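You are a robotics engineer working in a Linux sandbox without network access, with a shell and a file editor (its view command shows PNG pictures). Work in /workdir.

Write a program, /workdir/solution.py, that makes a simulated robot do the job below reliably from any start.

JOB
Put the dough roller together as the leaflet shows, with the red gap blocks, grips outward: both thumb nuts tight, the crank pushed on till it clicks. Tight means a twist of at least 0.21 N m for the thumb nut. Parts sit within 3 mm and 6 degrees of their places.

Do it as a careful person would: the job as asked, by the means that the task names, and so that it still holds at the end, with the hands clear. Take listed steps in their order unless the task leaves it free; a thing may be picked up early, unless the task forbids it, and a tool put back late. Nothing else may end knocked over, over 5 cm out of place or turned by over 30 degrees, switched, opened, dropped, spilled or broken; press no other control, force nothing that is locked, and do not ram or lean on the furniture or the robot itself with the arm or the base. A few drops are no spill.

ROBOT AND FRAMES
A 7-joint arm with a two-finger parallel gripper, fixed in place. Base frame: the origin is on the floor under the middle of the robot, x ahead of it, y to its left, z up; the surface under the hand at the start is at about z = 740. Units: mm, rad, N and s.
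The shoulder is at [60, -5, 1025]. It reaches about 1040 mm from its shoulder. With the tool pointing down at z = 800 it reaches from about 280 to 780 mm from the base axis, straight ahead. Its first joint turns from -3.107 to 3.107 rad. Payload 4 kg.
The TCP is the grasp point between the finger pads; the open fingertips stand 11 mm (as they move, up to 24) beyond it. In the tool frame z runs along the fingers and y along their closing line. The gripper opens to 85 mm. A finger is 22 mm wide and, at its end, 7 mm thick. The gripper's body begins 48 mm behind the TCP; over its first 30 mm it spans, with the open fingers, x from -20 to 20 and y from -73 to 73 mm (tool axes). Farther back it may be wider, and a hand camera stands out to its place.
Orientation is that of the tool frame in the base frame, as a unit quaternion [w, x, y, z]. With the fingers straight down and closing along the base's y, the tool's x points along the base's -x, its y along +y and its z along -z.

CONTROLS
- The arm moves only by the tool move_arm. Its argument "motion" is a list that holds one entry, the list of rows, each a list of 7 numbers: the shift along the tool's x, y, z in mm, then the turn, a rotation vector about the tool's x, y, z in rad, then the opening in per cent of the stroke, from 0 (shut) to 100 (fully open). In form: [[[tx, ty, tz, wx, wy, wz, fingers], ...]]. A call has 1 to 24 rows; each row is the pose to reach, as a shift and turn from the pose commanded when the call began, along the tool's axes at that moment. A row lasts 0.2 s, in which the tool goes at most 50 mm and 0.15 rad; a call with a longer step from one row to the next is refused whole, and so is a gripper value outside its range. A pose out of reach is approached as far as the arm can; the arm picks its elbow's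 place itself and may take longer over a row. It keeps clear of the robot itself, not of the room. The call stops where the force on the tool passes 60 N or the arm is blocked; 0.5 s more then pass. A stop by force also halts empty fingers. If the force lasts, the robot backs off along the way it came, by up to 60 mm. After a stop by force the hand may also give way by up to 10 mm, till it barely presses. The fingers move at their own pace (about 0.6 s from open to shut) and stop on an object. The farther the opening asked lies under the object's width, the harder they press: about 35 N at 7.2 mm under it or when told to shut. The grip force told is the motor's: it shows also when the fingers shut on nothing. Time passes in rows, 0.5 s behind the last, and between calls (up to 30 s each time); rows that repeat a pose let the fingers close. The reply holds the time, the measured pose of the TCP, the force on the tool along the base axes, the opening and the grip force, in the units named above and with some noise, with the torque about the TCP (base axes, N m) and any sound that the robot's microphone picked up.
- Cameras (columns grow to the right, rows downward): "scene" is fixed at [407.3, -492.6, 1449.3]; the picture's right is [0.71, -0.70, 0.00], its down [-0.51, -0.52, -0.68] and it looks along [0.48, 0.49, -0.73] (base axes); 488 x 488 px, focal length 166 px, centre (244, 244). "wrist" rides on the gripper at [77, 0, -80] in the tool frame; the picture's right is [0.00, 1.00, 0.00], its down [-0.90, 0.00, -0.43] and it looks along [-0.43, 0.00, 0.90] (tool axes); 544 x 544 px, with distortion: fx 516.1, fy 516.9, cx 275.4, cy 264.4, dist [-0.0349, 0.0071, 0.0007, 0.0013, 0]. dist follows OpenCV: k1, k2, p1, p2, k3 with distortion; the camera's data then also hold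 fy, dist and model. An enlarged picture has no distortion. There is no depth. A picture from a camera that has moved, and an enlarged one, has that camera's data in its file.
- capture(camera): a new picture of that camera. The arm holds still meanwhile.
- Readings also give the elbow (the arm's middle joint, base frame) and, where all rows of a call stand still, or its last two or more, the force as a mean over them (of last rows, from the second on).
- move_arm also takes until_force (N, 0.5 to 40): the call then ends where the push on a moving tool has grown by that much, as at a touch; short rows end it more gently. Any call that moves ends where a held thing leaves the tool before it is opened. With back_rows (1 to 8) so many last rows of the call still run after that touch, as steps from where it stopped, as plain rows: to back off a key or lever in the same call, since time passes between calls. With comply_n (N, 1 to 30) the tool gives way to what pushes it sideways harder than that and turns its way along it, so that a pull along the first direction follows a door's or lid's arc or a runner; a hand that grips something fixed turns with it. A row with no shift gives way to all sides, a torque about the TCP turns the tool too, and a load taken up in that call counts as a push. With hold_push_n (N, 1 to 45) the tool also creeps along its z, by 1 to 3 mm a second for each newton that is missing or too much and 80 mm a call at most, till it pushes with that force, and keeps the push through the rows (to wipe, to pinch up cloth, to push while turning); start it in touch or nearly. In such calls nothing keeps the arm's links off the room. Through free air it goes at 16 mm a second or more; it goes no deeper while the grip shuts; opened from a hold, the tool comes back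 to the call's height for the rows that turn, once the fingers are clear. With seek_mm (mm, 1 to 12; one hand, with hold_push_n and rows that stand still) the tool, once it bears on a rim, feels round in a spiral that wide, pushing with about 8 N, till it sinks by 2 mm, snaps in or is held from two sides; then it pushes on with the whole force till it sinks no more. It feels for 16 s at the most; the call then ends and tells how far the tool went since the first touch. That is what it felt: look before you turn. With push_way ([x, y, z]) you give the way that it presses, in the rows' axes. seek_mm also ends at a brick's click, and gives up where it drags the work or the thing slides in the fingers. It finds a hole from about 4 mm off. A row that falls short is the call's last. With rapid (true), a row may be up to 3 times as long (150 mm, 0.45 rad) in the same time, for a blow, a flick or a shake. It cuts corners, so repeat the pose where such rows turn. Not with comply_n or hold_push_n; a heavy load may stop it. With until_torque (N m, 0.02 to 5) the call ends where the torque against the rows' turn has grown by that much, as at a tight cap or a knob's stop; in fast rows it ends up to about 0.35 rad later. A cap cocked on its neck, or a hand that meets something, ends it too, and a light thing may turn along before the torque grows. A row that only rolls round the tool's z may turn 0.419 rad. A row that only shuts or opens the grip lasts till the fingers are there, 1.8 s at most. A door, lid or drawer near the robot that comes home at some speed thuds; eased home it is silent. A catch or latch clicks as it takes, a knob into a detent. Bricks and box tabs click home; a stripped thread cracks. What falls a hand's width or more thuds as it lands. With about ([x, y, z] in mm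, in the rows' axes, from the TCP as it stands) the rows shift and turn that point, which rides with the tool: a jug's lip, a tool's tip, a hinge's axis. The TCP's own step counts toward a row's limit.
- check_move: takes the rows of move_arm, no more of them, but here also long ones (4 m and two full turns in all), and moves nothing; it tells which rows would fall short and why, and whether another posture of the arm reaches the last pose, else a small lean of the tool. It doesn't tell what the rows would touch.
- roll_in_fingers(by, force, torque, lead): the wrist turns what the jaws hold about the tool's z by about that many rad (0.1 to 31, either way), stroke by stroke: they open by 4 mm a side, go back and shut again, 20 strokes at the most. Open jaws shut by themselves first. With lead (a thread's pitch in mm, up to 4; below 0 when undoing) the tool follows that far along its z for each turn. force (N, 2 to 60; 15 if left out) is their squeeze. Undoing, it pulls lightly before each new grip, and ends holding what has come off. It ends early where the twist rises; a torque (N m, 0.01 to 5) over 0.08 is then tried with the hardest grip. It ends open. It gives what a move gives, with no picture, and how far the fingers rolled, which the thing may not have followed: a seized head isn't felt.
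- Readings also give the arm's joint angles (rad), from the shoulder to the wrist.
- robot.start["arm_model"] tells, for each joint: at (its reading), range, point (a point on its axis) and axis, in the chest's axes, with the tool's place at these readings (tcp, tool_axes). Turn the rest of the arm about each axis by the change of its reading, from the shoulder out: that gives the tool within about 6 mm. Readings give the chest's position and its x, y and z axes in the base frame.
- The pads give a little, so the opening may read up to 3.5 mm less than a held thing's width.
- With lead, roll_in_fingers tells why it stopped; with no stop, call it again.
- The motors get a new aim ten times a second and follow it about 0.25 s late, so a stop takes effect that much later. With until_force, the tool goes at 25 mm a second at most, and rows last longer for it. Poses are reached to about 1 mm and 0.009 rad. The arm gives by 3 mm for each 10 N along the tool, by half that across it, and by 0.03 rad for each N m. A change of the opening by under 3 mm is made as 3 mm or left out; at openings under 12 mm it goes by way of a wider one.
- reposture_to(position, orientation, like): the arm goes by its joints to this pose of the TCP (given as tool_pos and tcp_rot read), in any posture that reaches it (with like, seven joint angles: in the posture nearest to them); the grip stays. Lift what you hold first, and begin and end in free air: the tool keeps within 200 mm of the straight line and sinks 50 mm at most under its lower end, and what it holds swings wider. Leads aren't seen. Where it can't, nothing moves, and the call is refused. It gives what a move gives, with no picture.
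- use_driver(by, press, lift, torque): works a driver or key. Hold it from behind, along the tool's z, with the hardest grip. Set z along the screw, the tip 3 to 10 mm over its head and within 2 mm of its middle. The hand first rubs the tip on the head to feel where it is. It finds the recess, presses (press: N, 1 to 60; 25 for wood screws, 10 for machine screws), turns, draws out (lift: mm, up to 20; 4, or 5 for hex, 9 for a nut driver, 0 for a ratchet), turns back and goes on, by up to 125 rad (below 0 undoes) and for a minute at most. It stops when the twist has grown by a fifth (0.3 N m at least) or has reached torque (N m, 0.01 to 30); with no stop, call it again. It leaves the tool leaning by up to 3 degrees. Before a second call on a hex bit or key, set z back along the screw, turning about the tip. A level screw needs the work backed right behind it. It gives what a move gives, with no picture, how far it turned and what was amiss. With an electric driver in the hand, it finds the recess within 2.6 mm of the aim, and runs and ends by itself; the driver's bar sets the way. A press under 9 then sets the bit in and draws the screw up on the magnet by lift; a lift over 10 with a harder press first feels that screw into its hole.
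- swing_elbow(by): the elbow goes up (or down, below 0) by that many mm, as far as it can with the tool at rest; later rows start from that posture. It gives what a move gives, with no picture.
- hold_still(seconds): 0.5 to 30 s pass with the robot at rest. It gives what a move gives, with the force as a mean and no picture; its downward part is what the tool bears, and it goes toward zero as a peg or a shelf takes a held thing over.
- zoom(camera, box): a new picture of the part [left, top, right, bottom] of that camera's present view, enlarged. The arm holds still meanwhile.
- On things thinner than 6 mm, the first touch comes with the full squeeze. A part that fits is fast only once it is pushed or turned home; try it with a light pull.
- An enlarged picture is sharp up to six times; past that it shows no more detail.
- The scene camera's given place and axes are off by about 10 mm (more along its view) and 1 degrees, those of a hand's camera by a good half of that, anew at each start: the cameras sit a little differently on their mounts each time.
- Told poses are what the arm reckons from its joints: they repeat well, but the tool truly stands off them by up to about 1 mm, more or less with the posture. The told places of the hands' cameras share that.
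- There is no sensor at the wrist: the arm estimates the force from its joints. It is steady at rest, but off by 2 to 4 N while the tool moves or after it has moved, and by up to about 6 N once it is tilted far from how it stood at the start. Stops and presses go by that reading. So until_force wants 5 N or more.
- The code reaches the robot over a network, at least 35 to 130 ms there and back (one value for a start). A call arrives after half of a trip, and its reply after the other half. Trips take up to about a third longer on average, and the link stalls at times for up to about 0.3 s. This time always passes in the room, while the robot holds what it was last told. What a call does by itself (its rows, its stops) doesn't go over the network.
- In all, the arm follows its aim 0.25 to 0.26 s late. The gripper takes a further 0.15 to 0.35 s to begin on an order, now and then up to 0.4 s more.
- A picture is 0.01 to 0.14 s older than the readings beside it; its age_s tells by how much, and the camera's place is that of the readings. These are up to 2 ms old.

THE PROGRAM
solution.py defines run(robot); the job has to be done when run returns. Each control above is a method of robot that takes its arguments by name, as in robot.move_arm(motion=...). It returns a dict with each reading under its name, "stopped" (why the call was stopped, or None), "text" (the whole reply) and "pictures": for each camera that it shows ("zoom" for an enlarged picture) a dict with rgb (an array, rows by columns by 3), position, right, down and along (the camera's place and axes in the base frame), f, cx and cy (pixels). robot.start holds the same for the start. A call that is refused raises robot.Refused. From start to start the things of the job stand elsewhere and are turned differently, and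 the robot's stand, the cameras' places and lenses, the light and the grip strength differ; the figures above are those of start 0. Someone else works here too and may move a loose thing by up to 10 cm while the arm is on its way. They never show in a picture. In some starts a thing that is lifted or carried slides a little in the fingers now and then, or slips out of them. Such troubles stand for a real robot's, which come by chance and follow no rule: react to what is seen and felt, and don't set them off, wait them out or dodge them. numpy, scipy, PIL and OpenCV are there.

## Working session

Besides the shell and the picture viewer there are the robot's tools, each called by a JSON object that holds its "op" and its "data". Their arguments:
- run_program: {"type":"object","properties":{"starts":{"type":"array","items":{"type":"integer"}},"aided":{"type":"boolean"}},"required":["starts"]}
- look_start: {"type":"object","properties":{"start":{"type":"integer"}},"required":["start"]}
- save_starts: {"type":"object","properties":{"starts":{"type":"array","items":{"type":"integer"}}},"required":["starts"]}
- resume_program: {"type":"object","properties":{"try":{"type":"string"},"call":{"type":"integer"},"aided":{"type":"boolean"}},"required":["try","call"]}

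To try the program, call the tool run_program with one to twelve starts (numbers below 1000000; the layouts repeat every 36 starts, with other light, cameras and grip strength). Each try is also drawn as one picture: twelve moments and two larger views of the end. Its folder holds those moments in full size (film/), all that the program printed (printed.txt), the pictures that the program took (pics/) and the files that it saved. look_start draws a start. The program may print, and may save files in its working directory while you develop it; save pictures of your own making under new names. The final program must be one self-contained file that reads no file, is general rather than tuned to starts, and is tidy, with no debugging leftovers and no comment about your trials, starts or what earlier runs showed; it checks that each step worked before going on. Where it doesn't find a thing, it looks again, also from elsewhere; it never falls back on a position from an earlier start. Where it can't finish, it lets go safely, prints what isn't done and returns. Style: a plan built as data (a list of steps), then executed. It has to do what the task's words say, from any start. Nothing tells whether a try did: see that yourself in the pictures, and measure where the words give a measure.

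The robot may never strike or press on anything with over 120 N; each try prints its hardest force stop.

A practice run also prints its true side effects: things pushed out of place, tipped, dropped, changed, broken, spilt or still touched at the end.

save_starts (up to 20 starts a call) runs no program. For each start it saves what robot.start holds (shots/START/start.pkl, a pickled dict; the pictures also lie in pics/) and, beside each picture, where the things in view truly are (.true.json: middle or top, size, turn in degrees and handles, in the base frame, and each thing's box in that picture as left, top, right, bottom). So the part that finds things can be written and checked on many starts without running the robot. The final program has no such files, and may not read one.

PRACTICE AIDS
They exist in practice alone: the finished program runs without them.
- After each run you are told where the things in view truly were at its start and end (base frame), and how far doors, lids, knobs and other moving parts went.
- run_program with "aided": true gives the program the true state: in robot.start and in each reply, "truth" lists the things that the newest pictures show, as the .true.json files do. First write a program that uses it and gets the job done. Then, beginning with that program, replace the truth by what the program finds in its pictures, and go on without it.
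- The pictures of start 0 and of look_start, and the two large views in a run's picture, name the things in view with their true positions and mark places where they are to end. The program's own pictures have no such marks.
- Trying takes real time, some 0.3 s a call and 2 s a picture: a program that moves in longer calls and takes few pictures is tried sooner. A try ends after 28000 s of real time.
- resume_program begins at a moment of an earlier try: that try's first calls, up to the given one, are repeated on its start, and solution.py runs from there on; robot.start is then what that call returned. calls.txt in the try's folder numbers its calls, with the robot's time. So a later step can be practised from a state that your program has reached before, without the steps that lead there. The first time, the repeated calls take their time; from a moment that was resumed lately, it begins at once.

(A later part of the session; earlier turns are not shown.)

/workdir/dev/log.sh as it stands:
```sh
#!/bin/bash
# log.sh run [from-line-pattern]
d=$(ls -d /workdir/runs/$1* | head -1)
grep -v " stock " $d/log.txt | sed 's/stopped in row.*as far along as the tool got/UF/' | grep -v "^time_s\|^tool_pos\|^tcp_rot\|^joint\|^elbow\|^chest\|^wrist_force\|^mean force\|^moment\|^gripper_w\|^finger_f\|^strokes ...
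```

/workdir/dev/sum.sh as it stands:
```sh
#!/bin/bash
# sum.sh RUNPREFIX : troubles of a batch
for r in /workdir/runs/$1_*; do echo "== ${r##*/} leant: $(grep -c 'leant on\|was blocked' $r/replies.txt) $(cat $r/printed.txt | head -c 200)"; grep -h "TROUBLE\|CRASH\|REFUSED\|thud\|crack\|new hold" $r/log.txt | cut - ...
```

{"op": "run_program", "data": {"starts": [229,231,232,233,234,235,237,238,240,242,243,245]}}

```text
start 229: the program ran to its end; ended at 917 s after 488 calls; force stops 0; side effects: none; picture: runs/038_start229/film.png
truly, at the start (base frame, mm): dough roller frame middle [562.0, 182.0, 813.0], turned -63.0 degrees; steel roller middle [538.0, 469.0, 768.0], turned -180.0 degrees; wooden roller middle [613.0, 479.0, 768.0], turned -180.0 degrees; feed table middle [717.0, 441.0, 789.0], turned -93.0 degrees; red gap block middle [611.0, 1.0, 764.0], turned -96.0 degrees; red gap block middle [768.0, 3.0, 764.0], turned 110.0 degrees; top bridge middle [750.0, -149.0, 760.0], turned 93.0 degrees; thumb nut middle [546.0, 27.0, 757.0], turned -19.0 degrees; thumb nut middle [453.0, -4.0, 747.0], turned 73.0 degrees; roller crank middle [646.0, -83.0, 761.0], turned 0.0 degrees; blue gap block middle [585.0, -111.0, 763.0], turned 90.0 degrees; crank board middle [630.0, -80.0, 745.0], turned -90.0 degrees; blue gap block middle [585.0, -169.0, 763.0], turned -90.0 degrees
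truly, at the end (base frame, mm): dough roller frame middle [562.0, 182.0, 813.0], turned -63.0 degrees; steel roller middle [582.0, 181.0, 800.0], turned -153.0 degrees; wooden roller middle [577.0, 190.0, 840.0], turned 27.0 degrees; feed table middle [531.0, 166.0, 793.0], turned -63.0 degrees; red gap block middle [614.0, 117.0, 820.0], turned -63.0 degrees; red gap block middle [540.0, 263.0, 820.0], turned 117.0 degrees; top bridge middle [578.0, 190.0, 861.0], turned 117.0 degrees; thumb nut middle [593.0, 114.0, 877.0], turned 60.0 degrees; thumb nut middle [561.0, 266.0, 877.0], turned 125.0 degrees; roller crank middle [631.0, 83.0, 781.0], turned -154.0 degrees; crank board middle [630.0, -80.0, 745.0], turned -90.0 degrees; blue gap block middle [585.0, -111.0, 763.0], turned 90.0 degrees; blue gap block middle [585.0, -169.0, 763.0], turned -90.0 degrees; dough roller leaflet middle [896.0, 216.0, 873.0], turned -90.0 degrees

start 231: the program ran to its end; ended at 1082 s after 673 calls; force stops 0; side effects: none; picture: runs/038_start231/film.png
truly, at the start (base frame, mm): dough roller frame middle [730.0, -47.0, 813.0], turned 145.0 degrees; steel roller middle [760.0, -320.0, 768.0], turned -1.0 degrees; wooden roller middle [684.0, -328.0, 768.0], turned -1.0 degrees; feed table middle [605.0, -245.0, 789.0], turned -65.0 degrees; red gap block middle [655.0, 163.0, 764.0], turned 69.0 degrees; red gap block middle [685.0, 107.0, 754.0], turned 121.0 degrees; top bridge middle [572.0, 230.0, 765.0], turned 90.0 degrees; thumb nut middle [846.0, 157.0, 747.0], turned -55.0 degrees; thumb nut middle [750.0, 146.0, 757.0], turned 143.0 degrees; roller crank middle [654.0, 233.0, 761.0], turned 180.0 degrees; dough roller leaflet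 middle [407.0, 45.0, 873.0], turned 92.0 degrees
truly, at the end (base frame, mm): dough roller frame middle [740.0, -42.0, 813.0], turned 151.0 degrees; steel roller middle [723.0, -53.0, 800.0], turned -119.0 degrees; wooden roller middle [731.0, -58.0, 840.0], turned 61.0 degrees; feed table middle [605.0, -245.0, 789.0], turned -65.0 degrees; red gap block middle [804.0, -97.0, 820.0], turned -28.0 degrees; red gap block middle [659.0, -18.0, 820.0], turned 151.0 degrees; top bridge middle [732.0, -57.0, 861.0], turned -29.0 degrees; thumb nut middle [787.0, -111.0, 881.0], turned -151.0 degrees; thumb nut middle [675.0, -4.0, 877.0], turned 162.0 degrees; roller crank middle [654.0, 233.0, 761.0], turned -180.0 degrees; dough roller leaflet middle [407.0, 45.0, 873.0], turned 92.0 degrees; roller board middle [666.0, -318.0, 755.0], turned 89.0 degrees; crank board middle [670.0, 230.0, 745.0], turned 90.0 degrees; blue gap block middle [715.0, 261.0, 763.0], turned -90.0 degrees
Stopped: the hand can't get at the thumb nut. Not done: thumb nut tight on its stud, other side; feed table into its sockets; crank pushed on till it clicks; crank's handle straight down.

start 232: the program ran to its end; ended at 1000 s after 526 calls; force stops 0; side effects: none; picture: runs/038_start232/film.png
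truly, at the start (base frame, mm): dough roller frame middle [647.0, -102.0, 813.0], turned 178.0 degrees; steel roller middle [665.0, -372.0, 768.0], turned -2.0 degrees; wooden roller middle [590.0, -380.0, 768.0], turned -2.0 degrees; feed table middle [512.0, -437.0, 789.0], turned -90.0 degrees; red gap block middle [480.0, 53.0, 756.0], turned -67.0 degrees; red gap block middle [662.0, 255.0, 764.0], turned 137.0 degrees; top bridge middle [473.0, 200.0, 765.0], turned 93.0 degrees; thumb nut middle [632.0, 128.0, 757.0], turned 178.0 degrees; thumb nut middle [688.0, 11.0, 747.0], turned -102.0 degrees; roller crank middle [555.0, 208.0, 761.0], turned -177.0 degrees; dough roller leaflet middle [306.0, -102.0, 873.0], turned 91.0 degrees; crank board middle [571.0, 205.0, 745.0], turned 93.0 degrees; blue gap block middle [614.0, 239.0, 763.0], turned -87.0 degrees
truly, at the end (base frame, mm): dough roller frame middle [647.0, -102.0, 813.0], turned 178.0 degrees; steel roller middle [637.0, -119.0, 800.0], turned 88.0 degrees; wooden roller middle [647.0, -120.0, 840.0], turned 88.0 degrees; feed table middle [649.0, -66.0, 793.0], turned 178.0 degrees; red gap block middle [565.0, -117.0, 820.0], turned 178.0 degrees; top bridge middle [647.0, -120.0, 861.0], turned -2.0 degrees; thumb nut middle [721.0, -142.0, 877.0], turned 151.0 degrees; thumb nut middle [572.0, -97.0, 877.0], turned 169.0 degrees; roller crank middle [528.0, -115.0, 781.0], turned 85.0 degrees; dough roller leaflet middle [306.0, -102.0, 873.0], turned 91.0 degrees; roller board middle [569.0, -369.0, 755.0], turned 88.0 degrees; crank board middle [571.0, 205.0, 745.0], turned 93.0 degrees

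start 233: the program ran to its end; ended at 1010 s after 539 calls; force stops 0; side effects: none; picture: runs/038_start233/film.png
truly, at the start (base frame, mm): dough roller frame middle [537.0, -68.0, 813.0], turned -150.0 degrees; steel roller middle [662.0, -327.0, 768.0], turned 3.0 degrees; wooden roller middle [587.0, -340.0, 768.0], turned 3.0 degrees; feed table middle [443.0, -335.0, 774.0], turned 14.0 degrees; red gap block middle [565.0, 146.0, 764.0], turned -90.0 degrees; red gap block middle [522.0, 131.0, 764.0], turned 89.0 degrees; top bridge middle [463.0, 217.0, 765.0], turned 92.0 degrees; thumb nut middle [654.0, 231.0, 757.0], turned -176.0 degrees; thumb nut middle [743.0, 118.0, 747.0], turned 111.0 degrees; roller crank middle [546.0, 224.0, 761.0], turned -178.0 degrees; dough roller leaflet middle [305.0, -60.0, 873.0], turned 90.0 degrees; crank board middle [561.0, 221.0, 745.0], turned 92.0 degrees; blue gap block middle [605.0, 253.0, 763.0], turned -88.0 degrees; blue gap block middle [603.0, 311.0, 763.0], turned 92.0 degrees
truly, at the end (base frame, mm): dough roller frame middle [537.0, -68.0, 813.0], turned -150.0 degrees; wooden roller middle [546.0, -83.0, 840.0], turned 120.0 degrees; feed table middle [519.0, -38.0, 793.0], turned -150.0 degrees; red gap block middle [475.0, -124.0, 820.0], turned -150.0 degrees; top bridge middle [546.0, -83.0, 861.0], turned 30.0 degrees; thumb nut middle [470.0, -103.0, 877.0], turned 77.0 degrees; roller crank middle [443.0, -143.0, 781.0], turned -60.0 degrees; dough roller leaflet middle [305.0, -60.0, 873.0], turned 90.0 degrees; roller board middle [568.0, -331.0, 755.0], turned 93.0 degrees

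start 234: the program ran to its end; ended at 946 s after 510 calls; force stops 0; side effects: none; picture: runs/038_start234/film.png
truly, at the start (base frame, mm): dough roller frame middle [645.0, 8.0, 813.0], turned 105.0 degrees; steel roller middle [664.0, -240.0, 768.0], turned 0.0 degrees; wooden roller middle [589.0, -250.0, 768.0], turned 0.0 degrees; feed table middle [483.0, -282.0, 789.0], turned -84.0 degrees; red gap block middle [573.0, 394.0, 764.0], turned 13.0 degrees; red gap block middle [666.0, 407.0, 764.0], turned -105.0 degrees; top bridge middle [472.0, 330.0, 765.0], turned 90.0 degrees; thumb nut middle [634.0, 167.0, 747.0], turned 105.0 degrees; thumb nut middle [706.0, 197.0, 747.0], turned 47.0 degrees; roller crank middle [555.0, 333.0, 761.0], turned 180.0 degrees; dough roller leaflet middle [305.0, 40.0, 873.0], turned 90.0 degrees; roller board middle [570.0, -240.0, 755.0], turned 90.0 degrees; crank board middle [570.0, 330.0, 745.0], turned 90.0 degrees
truly, at the end (base frame, mm): dough roller frame middle [644.0, 8.0, 813.0], turned 105.0 degrees; steel roller middle [625.0, 13.0, 800.0], turned 15.0 degrees; wooden roller middle [628.0, 5.0, 840.0], turned 15.0 degrees; feed table middle [679.0, 17.0, 793.0], turned -75.0 degrees; red gap block middle [606.0, 83.0, 820.0], turned 105.0 degrees; top bridge middle [627.0, 5.0, 861.0], turned -75.0 degrees; thumb nut middle [627.0, 81.0, 877.0], turned 78.0 degrees; thumb nut middle [628.0, -74.0, 877.0], turned -37.0 degrees; roller crank middle [596.0, 119.0, 781.0], turned -164.0 degrees; blue gap block middle [615.0, 361.0, 763.0], turned -90.0 degrees; crank board middle [570.0, 330.0, 745.0], turned 90.0 degrees; blue gap block middle [615.0, 419.0, 763.0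], turned 90.0 degrees; dough roller leaflet middle [305.0, 40.0, 873.0], turned 90.0 degrees

start 235: the program ran to its end; ended at 1140 s after 605 calls; force stops 0; side effects: none; picture: runs/038_start235/film.png
truly, at the start (base frame, mm): dough roller frame middle [624.0, -82.0, 813.0], turned -165.0 degrees; steel roller middle [705.0, -311.0, 768.0], turned -1.0 degrees; wooden roller middle [630.0, -320.0, 768.0], turned -1.0 degrees; feed table middle [540.0, -414.0, 770.0], turned 49.0 degrees; red gap block middle [737.0, 286.0, 764.0], turned 69.0 degrees; red gap block middle [594.0, 148.0, 764.0], turned -34.0 degrees; top bridge middle [490.0, 267.0, 760.0], turned 106.0 degrees; thumb nut middle [814.0, 75.0, 747.0], turned 48.0 degrees; thumb nut middle [712.0, 73.0, 747.0], turned -72.0 degrees; roller crank middle [605.0, 233.0, 761.0], turned 180.0 degrees; crank board middle [620.0, 230.0, 745.0], turned 90.0 degrees; blue gap block middle [665.0, 261.0, 763.0], turned -90.0 degrees; dough roller leaflet middle [351.0, -71.0, 873.0], turned 91.0 degrees; blue gap block middle [665.0, 319.0, 763.0], turned 90.0 degrees
truly, at the end (base frame, mm): dough roller frame middle [624.0, -82.0, 813.0], turned -165.0 degrees; steel roller middle [620.0, -101.0, 800.0], turned 105.0 degrees; wooden roller middle [630.0, -99.0, 840.0], turned 105.0 degrees; feed table middle [615.0, -47.0, 793.0], turned 15.0 degrees; red gap block middle [550.0, -120.0, 820.0], turned -165.0 degrees; top bridge middle [629.0, -98.0, 861.0], turned 15.0 degrees; thumb nut middle [551.0, -99.0, 877.0], turned -98.0 degrees; roller crank middle [514.0, -129.0, 781.0], turned 104.0 degrees; dough roller leaflet middle [351.0, -71.0, 873.0], turned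 91.0 degrees; roller board middle [611.0, -310.0, 755.0], turned 89.0 degrees

start 237: the program ran to its end; ended at 910 s after 460 calls; force stops 0; side effects: none; picture: runs/038_start237/film.png
truly, at the start (base frame, mm): dough roller frame middle [593.0, 31.0, 813.0], turned -134.0 degrees; steel roller middle [538.0, 305.0, 768.0], turned -179.0 degrees; wooden roller middle [613.0, 316.0, 768.0], turned -179.0 degrees; feed table middle [737.0, 346.0, 768.0], turned 18.0 degrees; red gap block middle [620.0, -233.0, 764.0], turned -50.0 degrees; top bridge middle [725.0, -302.0, 765.0], turned -90.0 degrees; thumb nut middle [562.0, -197.0, 757.0], turned 146.0 degrees; thumb nut middle [506.0, -127.0, 747.0], turned -12.0 degrees; roller crank middle [643.0, -305.0, 761.0], turned 0.0 degrees; crank board middle [627.0, -302.0, 745.0], turned -90.0 degrees
truly, at the end (base frame, mm): dough roller frame middle [593.0, 31.0, 813.0], turned -134.0 degrees; steel roller middle [600.0, 12.0, 800.0], turned 136.0 degrees; wooden roller middle [607.0, 19.0, 840.0], turned 136.0 degrees; feed table middle [568.0, 55.0, 793.0], turned -134.0 degrees; red gap block middle [549.0, -40.0, 820.0], turned -134.0 degrees; top bridge middle [606.0, 18.0, 861.0], turned 46.0 degrees; thumb nut middle [672.0, 59.0, 877.0], turned 167.0 degrees; thumb nut middle [539.0, -21.0, 877.0], turned 33.0 degrees; roller crank middle [523.0, -66.0, 781.0], turned 136.0 degrees; crank board middle [627.0, -302.0, 745.0], turned -90.0 degrees; dough roller leaflet middle [896.0, -8.0, 873.0], turned -88.0 degrees

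start 238: the program ran to its end; ended at 1391 s after 818 calls; force stops 2, the hardest at 90 N; side effects: none; picture: runs/038_start238/film.png
truly, at the start (base frame, mm): dough roller frame middle [688.0, -53.0, 813.0], turned -172.0 degrees; steel roller middle [756.0, -314.0, 768.0], turned 2.0 degrees; wooden roller middle [681.0, -327.0, 768.0], turned 2.0 degrees; feed table middle [581.0, -308.0, 789.0], turned 6.0 degrees; red gap block middle [550.0, 76.0, 750.0], turned -159.0 degrees; red gap block middle [757.0, 308.0, 764.0], turned -80.0 degrees; top bridge middle [563.0, 232.0, 765.0], turned 88.0 degrees; thumb nut middle [726.0, 63.0, 747.0], turned 176.0 degrees; thumb nut middle [757.0, 114.0, 757.0], turned -14.0 degrees; roller crank middle [646.0, 233.0, 761.0], turned 178.0 degrees; dough roller leaflet middle [405.0, -60.0, 873.0], turned 90.0 degrees
truly, at the end (base frame, mm): dough roller frame middle [701.0, -151.0, 813.0], turned 130.0 degrees; steel roller middle [681.0, -156.0, 800.0], turned -140.0 degrees; wooden roller middle [688.0, -163.0, 840.0], turned 40.0 degrees; feed table middle [575.0, -335.0, 768.0], turned -8.0 degrees; red gap block middle [741.0, -226.0, 820.0], turned -50.0 degrees; top bridge middle [688.0, -163.0, 861.0], turned -50.0 degrees; thumb nut middle [654.0, -93.0, 877.0], turned 46.0 degrees; thumb nut middle [721.0, -233.0, 878.0], turned -30.0 degrees; roller crank middle [646.0, 233.0, 761.0], turned 178.0 degrees; roller board middle [648.0, -381.0, 755.0], turned 82.0 degrees; dough roller leaflet middle [405.0, -60.0, 873.0], turned 90.0 degrees
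Stopped: the thumb nut didn't come along. Not done: thumb nut tight on its stud, other side; feed table into its sockets; crank pushed on till it clicks; crank's handle straight down.

start 240: the program ran to its end; ended at 964 s after 478 calls; force stops 0; side effects: none; picture: runs/038_start240/film.png
truly, at the start (base frame, mm): dough roller frame middle [635.0, 97.0, 813.0], turned 12.0 degrees; steel roller middle [588.0, 328.0, 768.0], turned 177.0 degrees; wooden roller middle [663.0, 334.0, 768.0], turned 177.0 degrees; feed table middle [803.0, 367.0, 775.0], turned 105.0 degrees; red gap block middle [649.0, -149.0, 764.0], turned -149.0 degrees; red gap block middle [635.0, -210.0, 764.0], turned -90.0 degrees; top bridge middle [790.0, -217.0, 765.0], turned -95.0 degrees; thumb nut middle [490.0, -95.0, 747.0], turned 69.0 degrees; roller crank middle [696.0, -233.0, 761.0], turned 0.0 degrees; roller board middle [681.0, 322.0, 755.0], turned -93.0 degrees
truly, at the end (base frame, mm): dough roller frame middle [635.0, 97.0, 813.0], turned 12.0 degrees; steel roller middle [641.0, 116.0, 800.0], turned -78.0 degrees; wooden roller middle [631.0, 113.0, 840.0], turned 102.0 degrees; feed table middle [643.0, 62.0, 793.0], turned 12.0 degrees; red gap block middle [711.0, 131.0, 820.0], turned 12.0 degrees; red gap block middle [551.0, 97.0, 820.0], turned -168.0 degrees; top bridge middle [631.0, 114.0, 861.0], turned 12.0 degrees; thumb nut middle [554.0, 118.0, 877.0], turned -109.0 degrees; thumb nut middle [709.0, 110.0, 877.0], turned -43.0 degrees; roller crank middle [748.0, 139.0, 781.0], turned 102.0 degrees; dough roller leaflet middle [945.0, 63.0, 873.0], turned -90.0 degrees; roller board middle [682.0, 322.0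, 755.0], turned -93.0 degrees; crank board middle [680.0, -230.0, 745.0], turned -90.0 degrees

start 242: the program ran to its end; ended at 1059 s after 603 calls; force stops 0; side effects: none; picture: runs/038_start242/film.png
truly, at the start (base frame, mm): dough roller frame middle [612.0, -46.0, 813.0], turned -81.0 degrees; steel roller middle [764.0, -290.0, 768.0], turned 0.0 degrees; wooden roller middle [689.0, -300.0, 768.0], turned 0.0 degrees; feed table middle [545.0, -348.0, 775.0], turned -58.0 degrees; red gap block middle [608.0, 361.0, 764.0], turned 29.0 degrees; red gap block middle [646.0, 151.0, 750.0], turned 46.0 degrees; top bridge middle [542.0, 319.0, 765.0], turned -90.0 degrees; thumb nut middle [775.0, 110.0, 747.0], turned -13.0 degrees; thumb nut middle [739.0, 229.0, 757.0], turned -21.0 degrees; roller crank middle [654.0, 283.0, 761.0], turned 180.0 degrees; dough roller leaflet middle [405.0, -23.0, 873.0], turned 88.0 degrees
truly, at the end (base frame, mm): dough roller frame middle [612.0, -46.0, 813.0], turned -81.0 degrees; steel roller middle [630.0, -52.0, 800.0], turned -171.0 degrees; wooden roller middle [628.0, -43.0, 840.0], turned 9.0 degrees; feed table middle [578.0, -51.0, 793.0], turned -81.0 degrees; red gap block middle [642.0, -123.0, 820.0], turned -81.0 degrees; top bridge middle [629.0, -43.0, 861.0], turned 99.0 degrees; thumb nut middle [621.0, -120.0, 877.0], turned 35.0 degrees; thumb nut middle [637.0, 34.0, 877.0], turned -19.0 degrees; roller crank middle [648.0, -160.0, 781.0], turned 9.0 degrees; roller board middle [670.0, -290.0, 755.0], turned 90.0 degrees; dough roller leaflet middle [405.0, -23.0, 873.0], turned 88.0 degrees

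start 243: the program ran to its end; ended at 1108 s after 683 calls; force stops 0; side effects: none; picture: runs/038_start243/film.png
truly, at the start (base frame, mm): dough roller frame middle [681.0, -55.0, 813.0], turned 85.0 degrees; steel roller middle [713.0, -349.0, 768.0], turned 0.0 degrees; wooden roller middle [638.0, -359.0, 768.0], turned 0.0 degrees; feed table middle [517.0, -419.0, 789.0], turned 23.0 degrees; red gap block middle [621.0, 302.0, 764.0], turned -132.0 degrees; red gap block middle [597.0, 155.0, 764.0], turned -129.0 degrees; top bridge middle [475.0, 244.0, 760.0], turned 139.0 degrees; thumb nut middle [817.0, 81.0, 747.0], turned -121.0 degrees; thumb nut middle [707.0, 134.0, 757.0], turned 12.0 degrees; roller crank middle [605.0, 233.0, 761.0], turned 180.0 degrees; dough roller leaflet middle [358.0, -127.0, 873.0], turned 88.0 degrees; crank board middle [620.0, 230.0, 745.0], turned 90.0 degrees; blue gap block middle [665.0, 261.0, 763.0], turned -90.0 degrees
truly, at the end (base frame, mm): dough roller frame middle [681.0, -55.0, 813.0], turned 85.0 degrees; steel roller middle [665.0, -43.0, 800.0], turned 175.0 degrees; wooden roller middle [663.0, -54.0, 840.0], turned -5.0 degrees; feed table middle [517.0, -419.0, 789.0], turned 23.0 degrees; top bridge middle [664.0, -54.0, 861.0], turned 86.0 degrees; thumb nut middle [638.0, -127.0, 877.0], turned -139.0 degrees; thumb nut middle [690.0, 20.0, 877.0], turned -35.0 degrees; roller crank middle [605.0, 233.0, 761.0], turned 180.0 degrees; roller board middle [618.0, -349.0, 755.0], turned 90.0 degrees; dough roller leaflet middle [358.0, -127.0, 873.0], turned 88.0 degrees
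Stopped: no way was found to carry the feed table. Not done: feed table into its sockets; crank pushed on till it clicks; crank's handle straight down.

start 245: the program ran to its end; ended at 1281 s after 718 calls; force stops 0; side effects: none; picture: runs/038_start245/film.png
truly, at the start (base frame, mm): dough roller frame middle [568.0, -10.0, 813.0], turned 143.0 degrees; steel roller middle [665.0, -317.0, 768.0], turned -6.0 degrees; wooden roller middle [590.0, -319.0, 768.0], turned -6.0 degrees; feed table middle [493.0, -360.0, 789.0], turned -5.0 degrees; red gap block middle [505.0, 241.0, 764.0], turned -90.0 degrees; red gap block middle [675.0, 384.0, 764.0], turned 123.0 degrees; top bridge middle [461.0, 372.0, 760.0], turned 100.0 degrees; thumb nut middle [669.0, 196.0, 757.0], turned 39.0 degrees; roller crank middle [556.0, 294.0, 761.0], turned -176.0 degrees; dough roller leaflet middle [299.0, -7.0, 873.0], turned 91.0 degrees; roller board middle [572.0, -307.0, 755.0], turned 84.0 degrees
truly, at the end (base frame, mm): dough roller frame middle [568.0, -10.0, 813.0], turned 143.0 degrees; steel roller middle [550.0, -18.0, 800.0], turned 53.0 degrees; wooden roller middle [558.0, -24.0, 840.0], turned 53.0 degrees; feed table middle [589.0, 19.0, 793.0], turned 143.0 degrees; red gap block middle [492.0, 25.0, 820.0], turned 143.0 degrees; top bridge middle [558.0, -24.0, 861.0], turned -37.0 degrees; thumb nut middle [509.0, 37.0, 877.0], turned 72.0 degrees; thumb nut middle [606.0, -85.0, 877.0], turned -104.0 degrees; roller crank middle [462.0, 47.0, 781.0], turned -123.0 degrees; dough roller leaflet middle [299.0, -7.0, 873.0], turned 91.0 degrees; crank board middle [572.0, 292.0, 745.0], turned 94.0 degrees
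```

```bash
cd /workdir; dev/sum.sh 038 | cut -c1-220
```

```text
== 038_start229 leant: 0 
 332   575s c73 TROUBLE the thumb nut didn't come along <453.0 -3.4 789.3 yaw35 tilt179>
 407   825s c80 new hold 3.39
== 038_start231 leant: 0 Stopped: the hand can't get at the thumb nut. Not done: thumb nut tight on its stud, other side; feed table into its sockets; crank pushed on till it clicks; crank's handle straight down.
  88   133s c49 new hold 2.61
 166   219s c60 TROUBLE the red block can't be brought to its place <660.8 175.3 808.6 yaw69 tilt170>
 375   625s c80 new hold 4.52
 523   918s c102 TROUBLE the hand can't get at the thumb nut <734.0 -139.6 1034.1 yaw-71 tilt156>
 539   934s c103 TROUBLE the hand can't get at the thumb nut <678.2 -67.7 1033.3 yaw139 tilt156>
 557   953s c104 TROUBLE the hand can't get at the thumb nut <667.8 -117.6 1032.8 yaw-157 tilt156>
 572   970s c105 TROUBLE the hand can't get at the thumb nut <677.9 -66.6 1033.8 yaw139 tilt156>
 590   990s c106 TROUBLE the hand can't get at the thumb nut <667.1 -118.1 1032.6 yaw-156 tilt156>
 606  1009s c107 TROUBLE the hand can't get at the thumb nut <678.2 -66.7 1033.8 yaw139 tilt156>
 625  1029s c108 TROUBLE the hand can't get at the thumb nut <667.2 -117.4 1033.4 yaw-156 tilt156>
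 642  1048s c109 TROUBLE the hand can't get at the thumb nut <678.1 -66.7 1033.5 yaw139 tilt156>
 657  1065s c110 TROUBLE the hand can't get at the thumb nut <667.2 -118.5 1032.6 yaw-157 tilt156>
 673  1082s c111 TROUBLE the hand can't get at the thumb nut <677.7 -67.0 1033.5 yaw139 tilt156>
== 038_start232 leant: 0 
 418   882s c80 TROUBLE the feed table didn't come along <501.3 -382.3 857.9 yaw-1 tilt179>
== 038_start233 leant: 0 
  79   117s c51 TROUBLE the steel roller didn't come along <663.8 -336.1 804.5 yaw-87 tilt180>
 282   347s c71 TROUBLE the held thing left the tool <463.6 217.0 823.3 yaw92 tilt180>
== 038_start234 leant: 0 
 218   278s c58 new hold 2.09
 257   322s c62 TROUBLE the bridge didn't come along <472.4 330.3 811.4 yaw90 tilt180>
== 038_start235 leant: 0 
 265   342s c60 TROUBLE the bridge is no longer where it was <488.2 271.3 842.0 yaw106 tilt176>
== 038_start237 leant: 0 
== 038_start238 leant: 1 Stopped: the thumb nut didn't come along. Not done: thumb nut tight on its stud, other side; feed table into its sockets; crank pushed on till it clicks; crank's handle straight down.
 200   258s c63 TROUBLE the red block is no longer where it was <739.3 305.8 837.6 yaw10 tilt165>
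 492   780s c105 TROUBLE the thumb nut didn't come along <756.6 115.1 798.9 yaw-21 tilt176>
 594  1160s c111 TROUBLE the thumb nut didn't come along <778.6 -122.8 899.3 yaw-19 tilt175>
 622  1188s c113 TROUBLE the thumb nut didn't come along <778.2 -122.8 899.3 yaw-16 tilt174>
 650  1217s c114 TROUBLE the thumb nut didn't come along <778.4 -123.1 898.9 yaw-11 tilt175>
 678  1246s c116 TROUBLE the thumb nut didn't come along <778.5 -123.1 899.9 yaw-22 tilt174>
 704  1271s c118 TROUBLE the thumb nut didn't come along <724.3 -180.6 899.8 yaw34 tilt176>
 732  1301s c120 TROUBLE the thumb nut didn't come along <724.5 -180.6 900.1 yaw41 tilt176>
 758  1327s c122 TROUBLE the thumb nut didn't come along <725.4 -202.5 899.6 yaw-10 tilt178>
 784  1355s c123 TROUBLE the thumb nut didn't come along <725.1 -203.0 900.5 yaw-13 tilt177>
 811  1382s c125 TROUBLE the thumb nut didn't come along <727.7 -230.0 900.4 yaw-28 tilt177>
== 038_start240 leant: 0 
== 038_start242 leant: 0 
 421   677s c78 TROUBLE the held thing left the tool <732.8 228.0 813.0 yaw10 tilt179>
 533   974s c88 TROUBLE the crank didn't come along <636.3 286.8 798.4 yaw91 tilt180>
== 038_start243 leant: 0 Stopped: no way was found to carry the feed table. Not done: feed table into its sockets; crank pushed on till it clicks; crank's handle straight down.
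 375   636s c68 TROUBLE the held thing left the tool <488.4 237.3 801.1 yaw34 tilt178>
 504   952s c101 TROUBLE no way was found to carry the feed table <529.9 -458.7 949.4 yaw-73 tilt180>
 520   965s c109 TROUBLE no way was found to carry the feed table <552.0 -401.9 957.4 yaw18 tilt180>
 536   979s c117 TROUBLE no way was found to carry the feed table <533.3 -454.7 957.5 yaw-73 tilt180>
 553   994s c124 TROUBLE no way was found to carry the feed table <552.0 -401.2 957.3 yaw18 tilt180>
 569  1007s c131 TROUBLE no way was found to carry the feed table <532.9 -454.8 958.2 yaw-73 tilt180>
 585  1020s c139 TROUBLE no way was found to carry the feed table <552.0 -401.5 957.6 yaw17 tilt180>
 601  1034s c146 TROUBLE no way was found to carry the feed table <533.5 -454.1 958.1 yaw-72 tilt180>
 618  1048s c154 TROUBLE no way was found to carry the feed table <552.3 -402.0 958.4 yaw17 tilt180>
 634  1061s c161 TROUBLE no way was found to carry the feed table <534.4 -454.8 958.9 yaw-72 tilt180>
 650  1075s c169 TROUBLE no way was found to carry the feed table <552.7 -401.6 958.0 yaw18 tilt180>
 666  1088s c176 TROUBLE no way was found to carry the feed table <533.9 -454.8 957.6 yaw-72 tilt180>
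 683  1102s c182 TROUBLE no way was found to carry the feed table <552.4 -401.3 957.5 yaw18 tilt180>
== 038_start245 leant: 0 
 160   222s c54 TROUBLE the red block is no longer where it was <660.9 376.7 835.7 yaw32 tilt165>
 336   446s c83 TROUBLE the held thing left the tool <518.1 139.9 847.1 yaw20 tilt179>
 619  1151s c122 TROUBLE the held thing left the tool <495.6 203.7 817.4 yaw-67 tilt179>
```

```bash
cd /workdir; W=170 dev/log.sh 038_start231 | tail -90
```

```text
stopped: the twist at the wrist rose to the torque asked for
 342   585s c76 frame 0.82 [0.1 -0.1 -0.1 | -0.0 0.0 0.1]
 342   585s c77 at seat? thumb nut 0.65 -0.12 0.39
 342   585s c77 STEP thumb nut tight on its stud, other side 
 351   595s c78 inspect thumb nut 0.79 <846.6 155.4 741.0 yaw-115 tilt2>
 354   595s c79 plan thumb nut site 2 width 29.50 cost 11.00 5.21 3.52 lean 21.58 20.00 roll -7.76 -69.86 early 2 open 47.50 47.50 tries 0 12 chain 2
 358   602s c79 before grasp 0.66 [-0.1 0.4 0.0 | -0.2 -0.0 -0.0]
 362   608s c79 gripped 30.00 38.80 [-0.3 2.2 1.9] [0.5 0.3 -0.1 | -0.1 0.0 0.3]
 363   610s c79 lifted 30.00 [-0.4 -0.3 0.0]
 375   625s c80 in hand 0.77 [-0.1 -0.7 -0.1 | -0.3 -0.3 -0.1] or 0.79 SLID [-1.2 -0.6 -0.4 | -0.3 -4.9 -0.1]
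 375   625s c80 new hold 4.52
 386   638s c80 in hand 0.79 [-0.4 0.8 -0.2 | 0.4 0.9 0.2] or 0.80 SLID [-1.6 0.8 0.8 | 0.3 -0.7 0.2]
 387   640s c80 fed in -2.64 [1.3 2.5 2.2] UF
 400   654s c81 inspect thumb nut 0.86 <439.3 -342.8 741.3 yaw13 tilt1>
 403   654s c82 plan thumb nut site 1 width 29.50 cost 48.00 4.22 12.10 lean 5.35 6.07 roll 58.48 -26.26 early 0 open 47.50 47.50 tries 0 8 chain 1
 407   660s c82 before grasp 0.80 [-0.2 0.3 0.0 | -0.1 -0.1 0.0]
 411   666s c82 gripped 30.00 38.90 [0.6 2.4 3.7] [-0.2 0.0 -0.4 | 0.1 -0.0 0.2]
 412   667s c82 lifted 30.00 [-2.3 1.4 -0.9]
 419   674s c83 in hand 0.87 [0.3 -0.0 0.2 | -0.0 -0.3 -0.0] or 0.87
 419   674s c83 frame 0.76 [-0.4 0.5 -0.1 | 0.0 0.0 0.1]
 421   677s c83 fed in 7.55 [0.0 1.0 3.9] UF
 424   743s c83 rolled 6.25 2.89 time_s: 742.7
fingers rolled: 14.835
 425   798s c83 rolled 8.73 2.52 time_s: 797.7
fingers rolled: 3.019
stopped: the arm has no room for the strokes
 426   799s c83 rolled 5.56 4.02 time_s: 799.0
fingers rolled: 0.0
stopped: the grip shut on nothing
 427   801s c83 rolled 6.25 3.91 time_s: 801.1
fingers rolled: 0.0
stopped: the jaws are shut, and hold nothing
 428   803s c83 rolled 6.25 3.91 time_s: 803.4
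fingers rolled: 0.0
stopped: the jaws are shut, and hold nothing
 429   805s c83 rolled 6.25 3.91 time_s: 805.4
fingers rolled: 0.0
stopped: the jaws are shut, and hold nothing
 443   824s c86 inspect thumb nut 0.11 <775.4 -67.8 877.2 yaw-47 tilt4>
 503   885s c92 follow frame 0.45 <739.8 -42.3 743.9 yaw152 tilt1>
 511   897s c93 frame 0.66 [-0.1 -1.0 1.0 | -0.0 -0.0 -0.2]
 511   897s c97 find again thumb nut 0.08 <826.4 -193.8 753.7 yaw-128 tilt88>
 511   897s c101 find askew thumb nut 0.63 <787.0 -112.0 874.5 yaw139 tilt0>
 523   918s c102 inspect thumb nut 0.77 <787.1 -112.1 874.7 yaw46 tilt1>
 523   918s c102 TROUBLE the hand can't get at the thumb nut <734.0 -139.6 1034.1 yaw-71 tilt156>
 535   931s c103 frame 0.66 [-0.2 -0.5 -0.1 | -0.0 0.0 0.1]
 535   931s c103 at seat? thumb nut 0.79 3.60 0.48
 539   934s c103 frame 0.68 [-0.0 -0.0 -0.1 | 0.0 0.0 -0.0]
 539   934s c103 at seat? thumb nut 0.81 3.37 0.32
 539   934s c103 TROUBLE the hand can't get at the thumb nut <678.2 -67.7 1033.3 yaw139 tilt156>
 551   947s c103 frame 0.65 [0.2 0.1 -0.1 | 0.0 0.0 -0.0]
 551   947s c104 at seat? thumb nut 0.80 3.90 0.60
 557   953s c104 frame 0.63 [-0.0 0.1 -0.1 | 0.0 -0.0 0.0]
 557   953s c104 at seat? thumb nut 0.80 3.84 0.76
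 557   953s c104 TROUBLE the hand can't get at the thumb nut <667.8 -117.6 1032.8 yaw-157 tilt156>
 568   966s c104 frame 0.65 [-0.3 -0.1 0.1 | -0.0 -0.0 0.0]
 568   966s c105 at seat? thumb nut 0.77 3.74 0.54
 572   970s c105 frame 0.66 [-0.1 -0.2 -0.3 | -0.0 0.0 -0.1]
 572   970s c105 at seat? thumb nut 0.78 3.77 0.36
 572   970s c105 TROUBLE the hand can't get at the thumb nut <677.9 -66.6 1033.8 yaw139 tilt156>
 584   984s c105 frame 0.70 [0.1 -0.1 0.3 | 0.0 0.0 -0.1]
 584   984s c105 at seat? thumb nut 0.78 4.27 0.63
 590   990s c106 frame 0.62 [-0.1 0.1 0.1 | 0.0 0.0 0.0]
 590   990s c106 at seat? thumb nut 0.81 4.18 0.77
 590   990s c106 TROUBLE the hand can't get at the thumb nut <667.1 -118.1 1032.6 yaw-156 tilt156>
 601  1004s c106 frame 0.69 [0.1 0.3 -0.1 | -0.0 -0.0 0.1]
 601  1004s c106 at seat? thumb nut 0.80 3.94 0.40
 606  1009s c107 frame 0.68 [-0.0 -0.1 -0.1 | -0.0 0.0 -0.1]
 606  1009s c107 at seat? thumb nut 0.76 3.61 0.37
 606  1009s c107 TROUBLE the hand can't get at the thumb nut <678.2 -66.7 1033.8 yaw139 tilt156>
 619  1023s c107 frame 0.68 [0.3 -0.2 0.1 | 0.0 0.0 -0.0]
 619  1023s c107 at seat? thumb nut 0.72 4.11 0.78
 625  1029s c107 frame 0.62 [-0.1 0.2 0.2 | 0.0 0.0 0.1]
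 625  1029s c108 at seat? thumb nut 0.77 3.80 0.86
 625  1029s c108 TROUBLE the hand can't get at the thumb nut <667.2 -117.4 1033.4 yaw-156 tilt156>
 636  1043s c108 frame 0.64 [-0.3 0.1 0.0 | -0.0 -0.0 0.1]
 636  1043s c108 at seat? thumb nut 0.74 3.52 0.53
 642  1048s c108 frame 0.66 [-0.1 -0.2 -0.3 | -0.0 0.0 -0.1]
 642  1048s c109 at seat? thumb nut 0.76 3.46 0.39
 642  1048s c109 TROUBLE the hand can't get at the thumb nut <678.1 -66.7 1033.5 yaw139 tilt156>
 652  1060s c109 frame 0.68 [0.2 0.0 0.1 | 0.0 -0.0 -0.1]
 652  1060s c109 at seat? thumb nut 0.80 4.21 0.70
 657  1065s c110 frame 0.64 [-0.1 0.1 0.1 | -0.0 -0.0 0.0]
 657  1065s c110 at seat? thumb nut 0.81 4.02 0.78
 657  1065s c110 TROUBLE the hand can't get at the thumb nut <667.2 -118.5 1032.6 yaw-157 tilt156>
 668  1078s c110 frame 0.70 [-0.2 -0.2 0.2 | -0.0 -0.0 -0.0]
 668  1078s c110 at seat? thumb nut 0.79 4.01 0.35
 673  1082s c110 frame 0.71 [0.0 -0.0 -0.0 | -0.0 -0.0 -0.0]
 673  1082s c111 at seat? thumb nut 0.77 3.36 0.39
 673  1082s c111 TROUBLE the hand can't get at the thumb nut <677.7 -67.0 1033.5 yaw139 tilt156>
```

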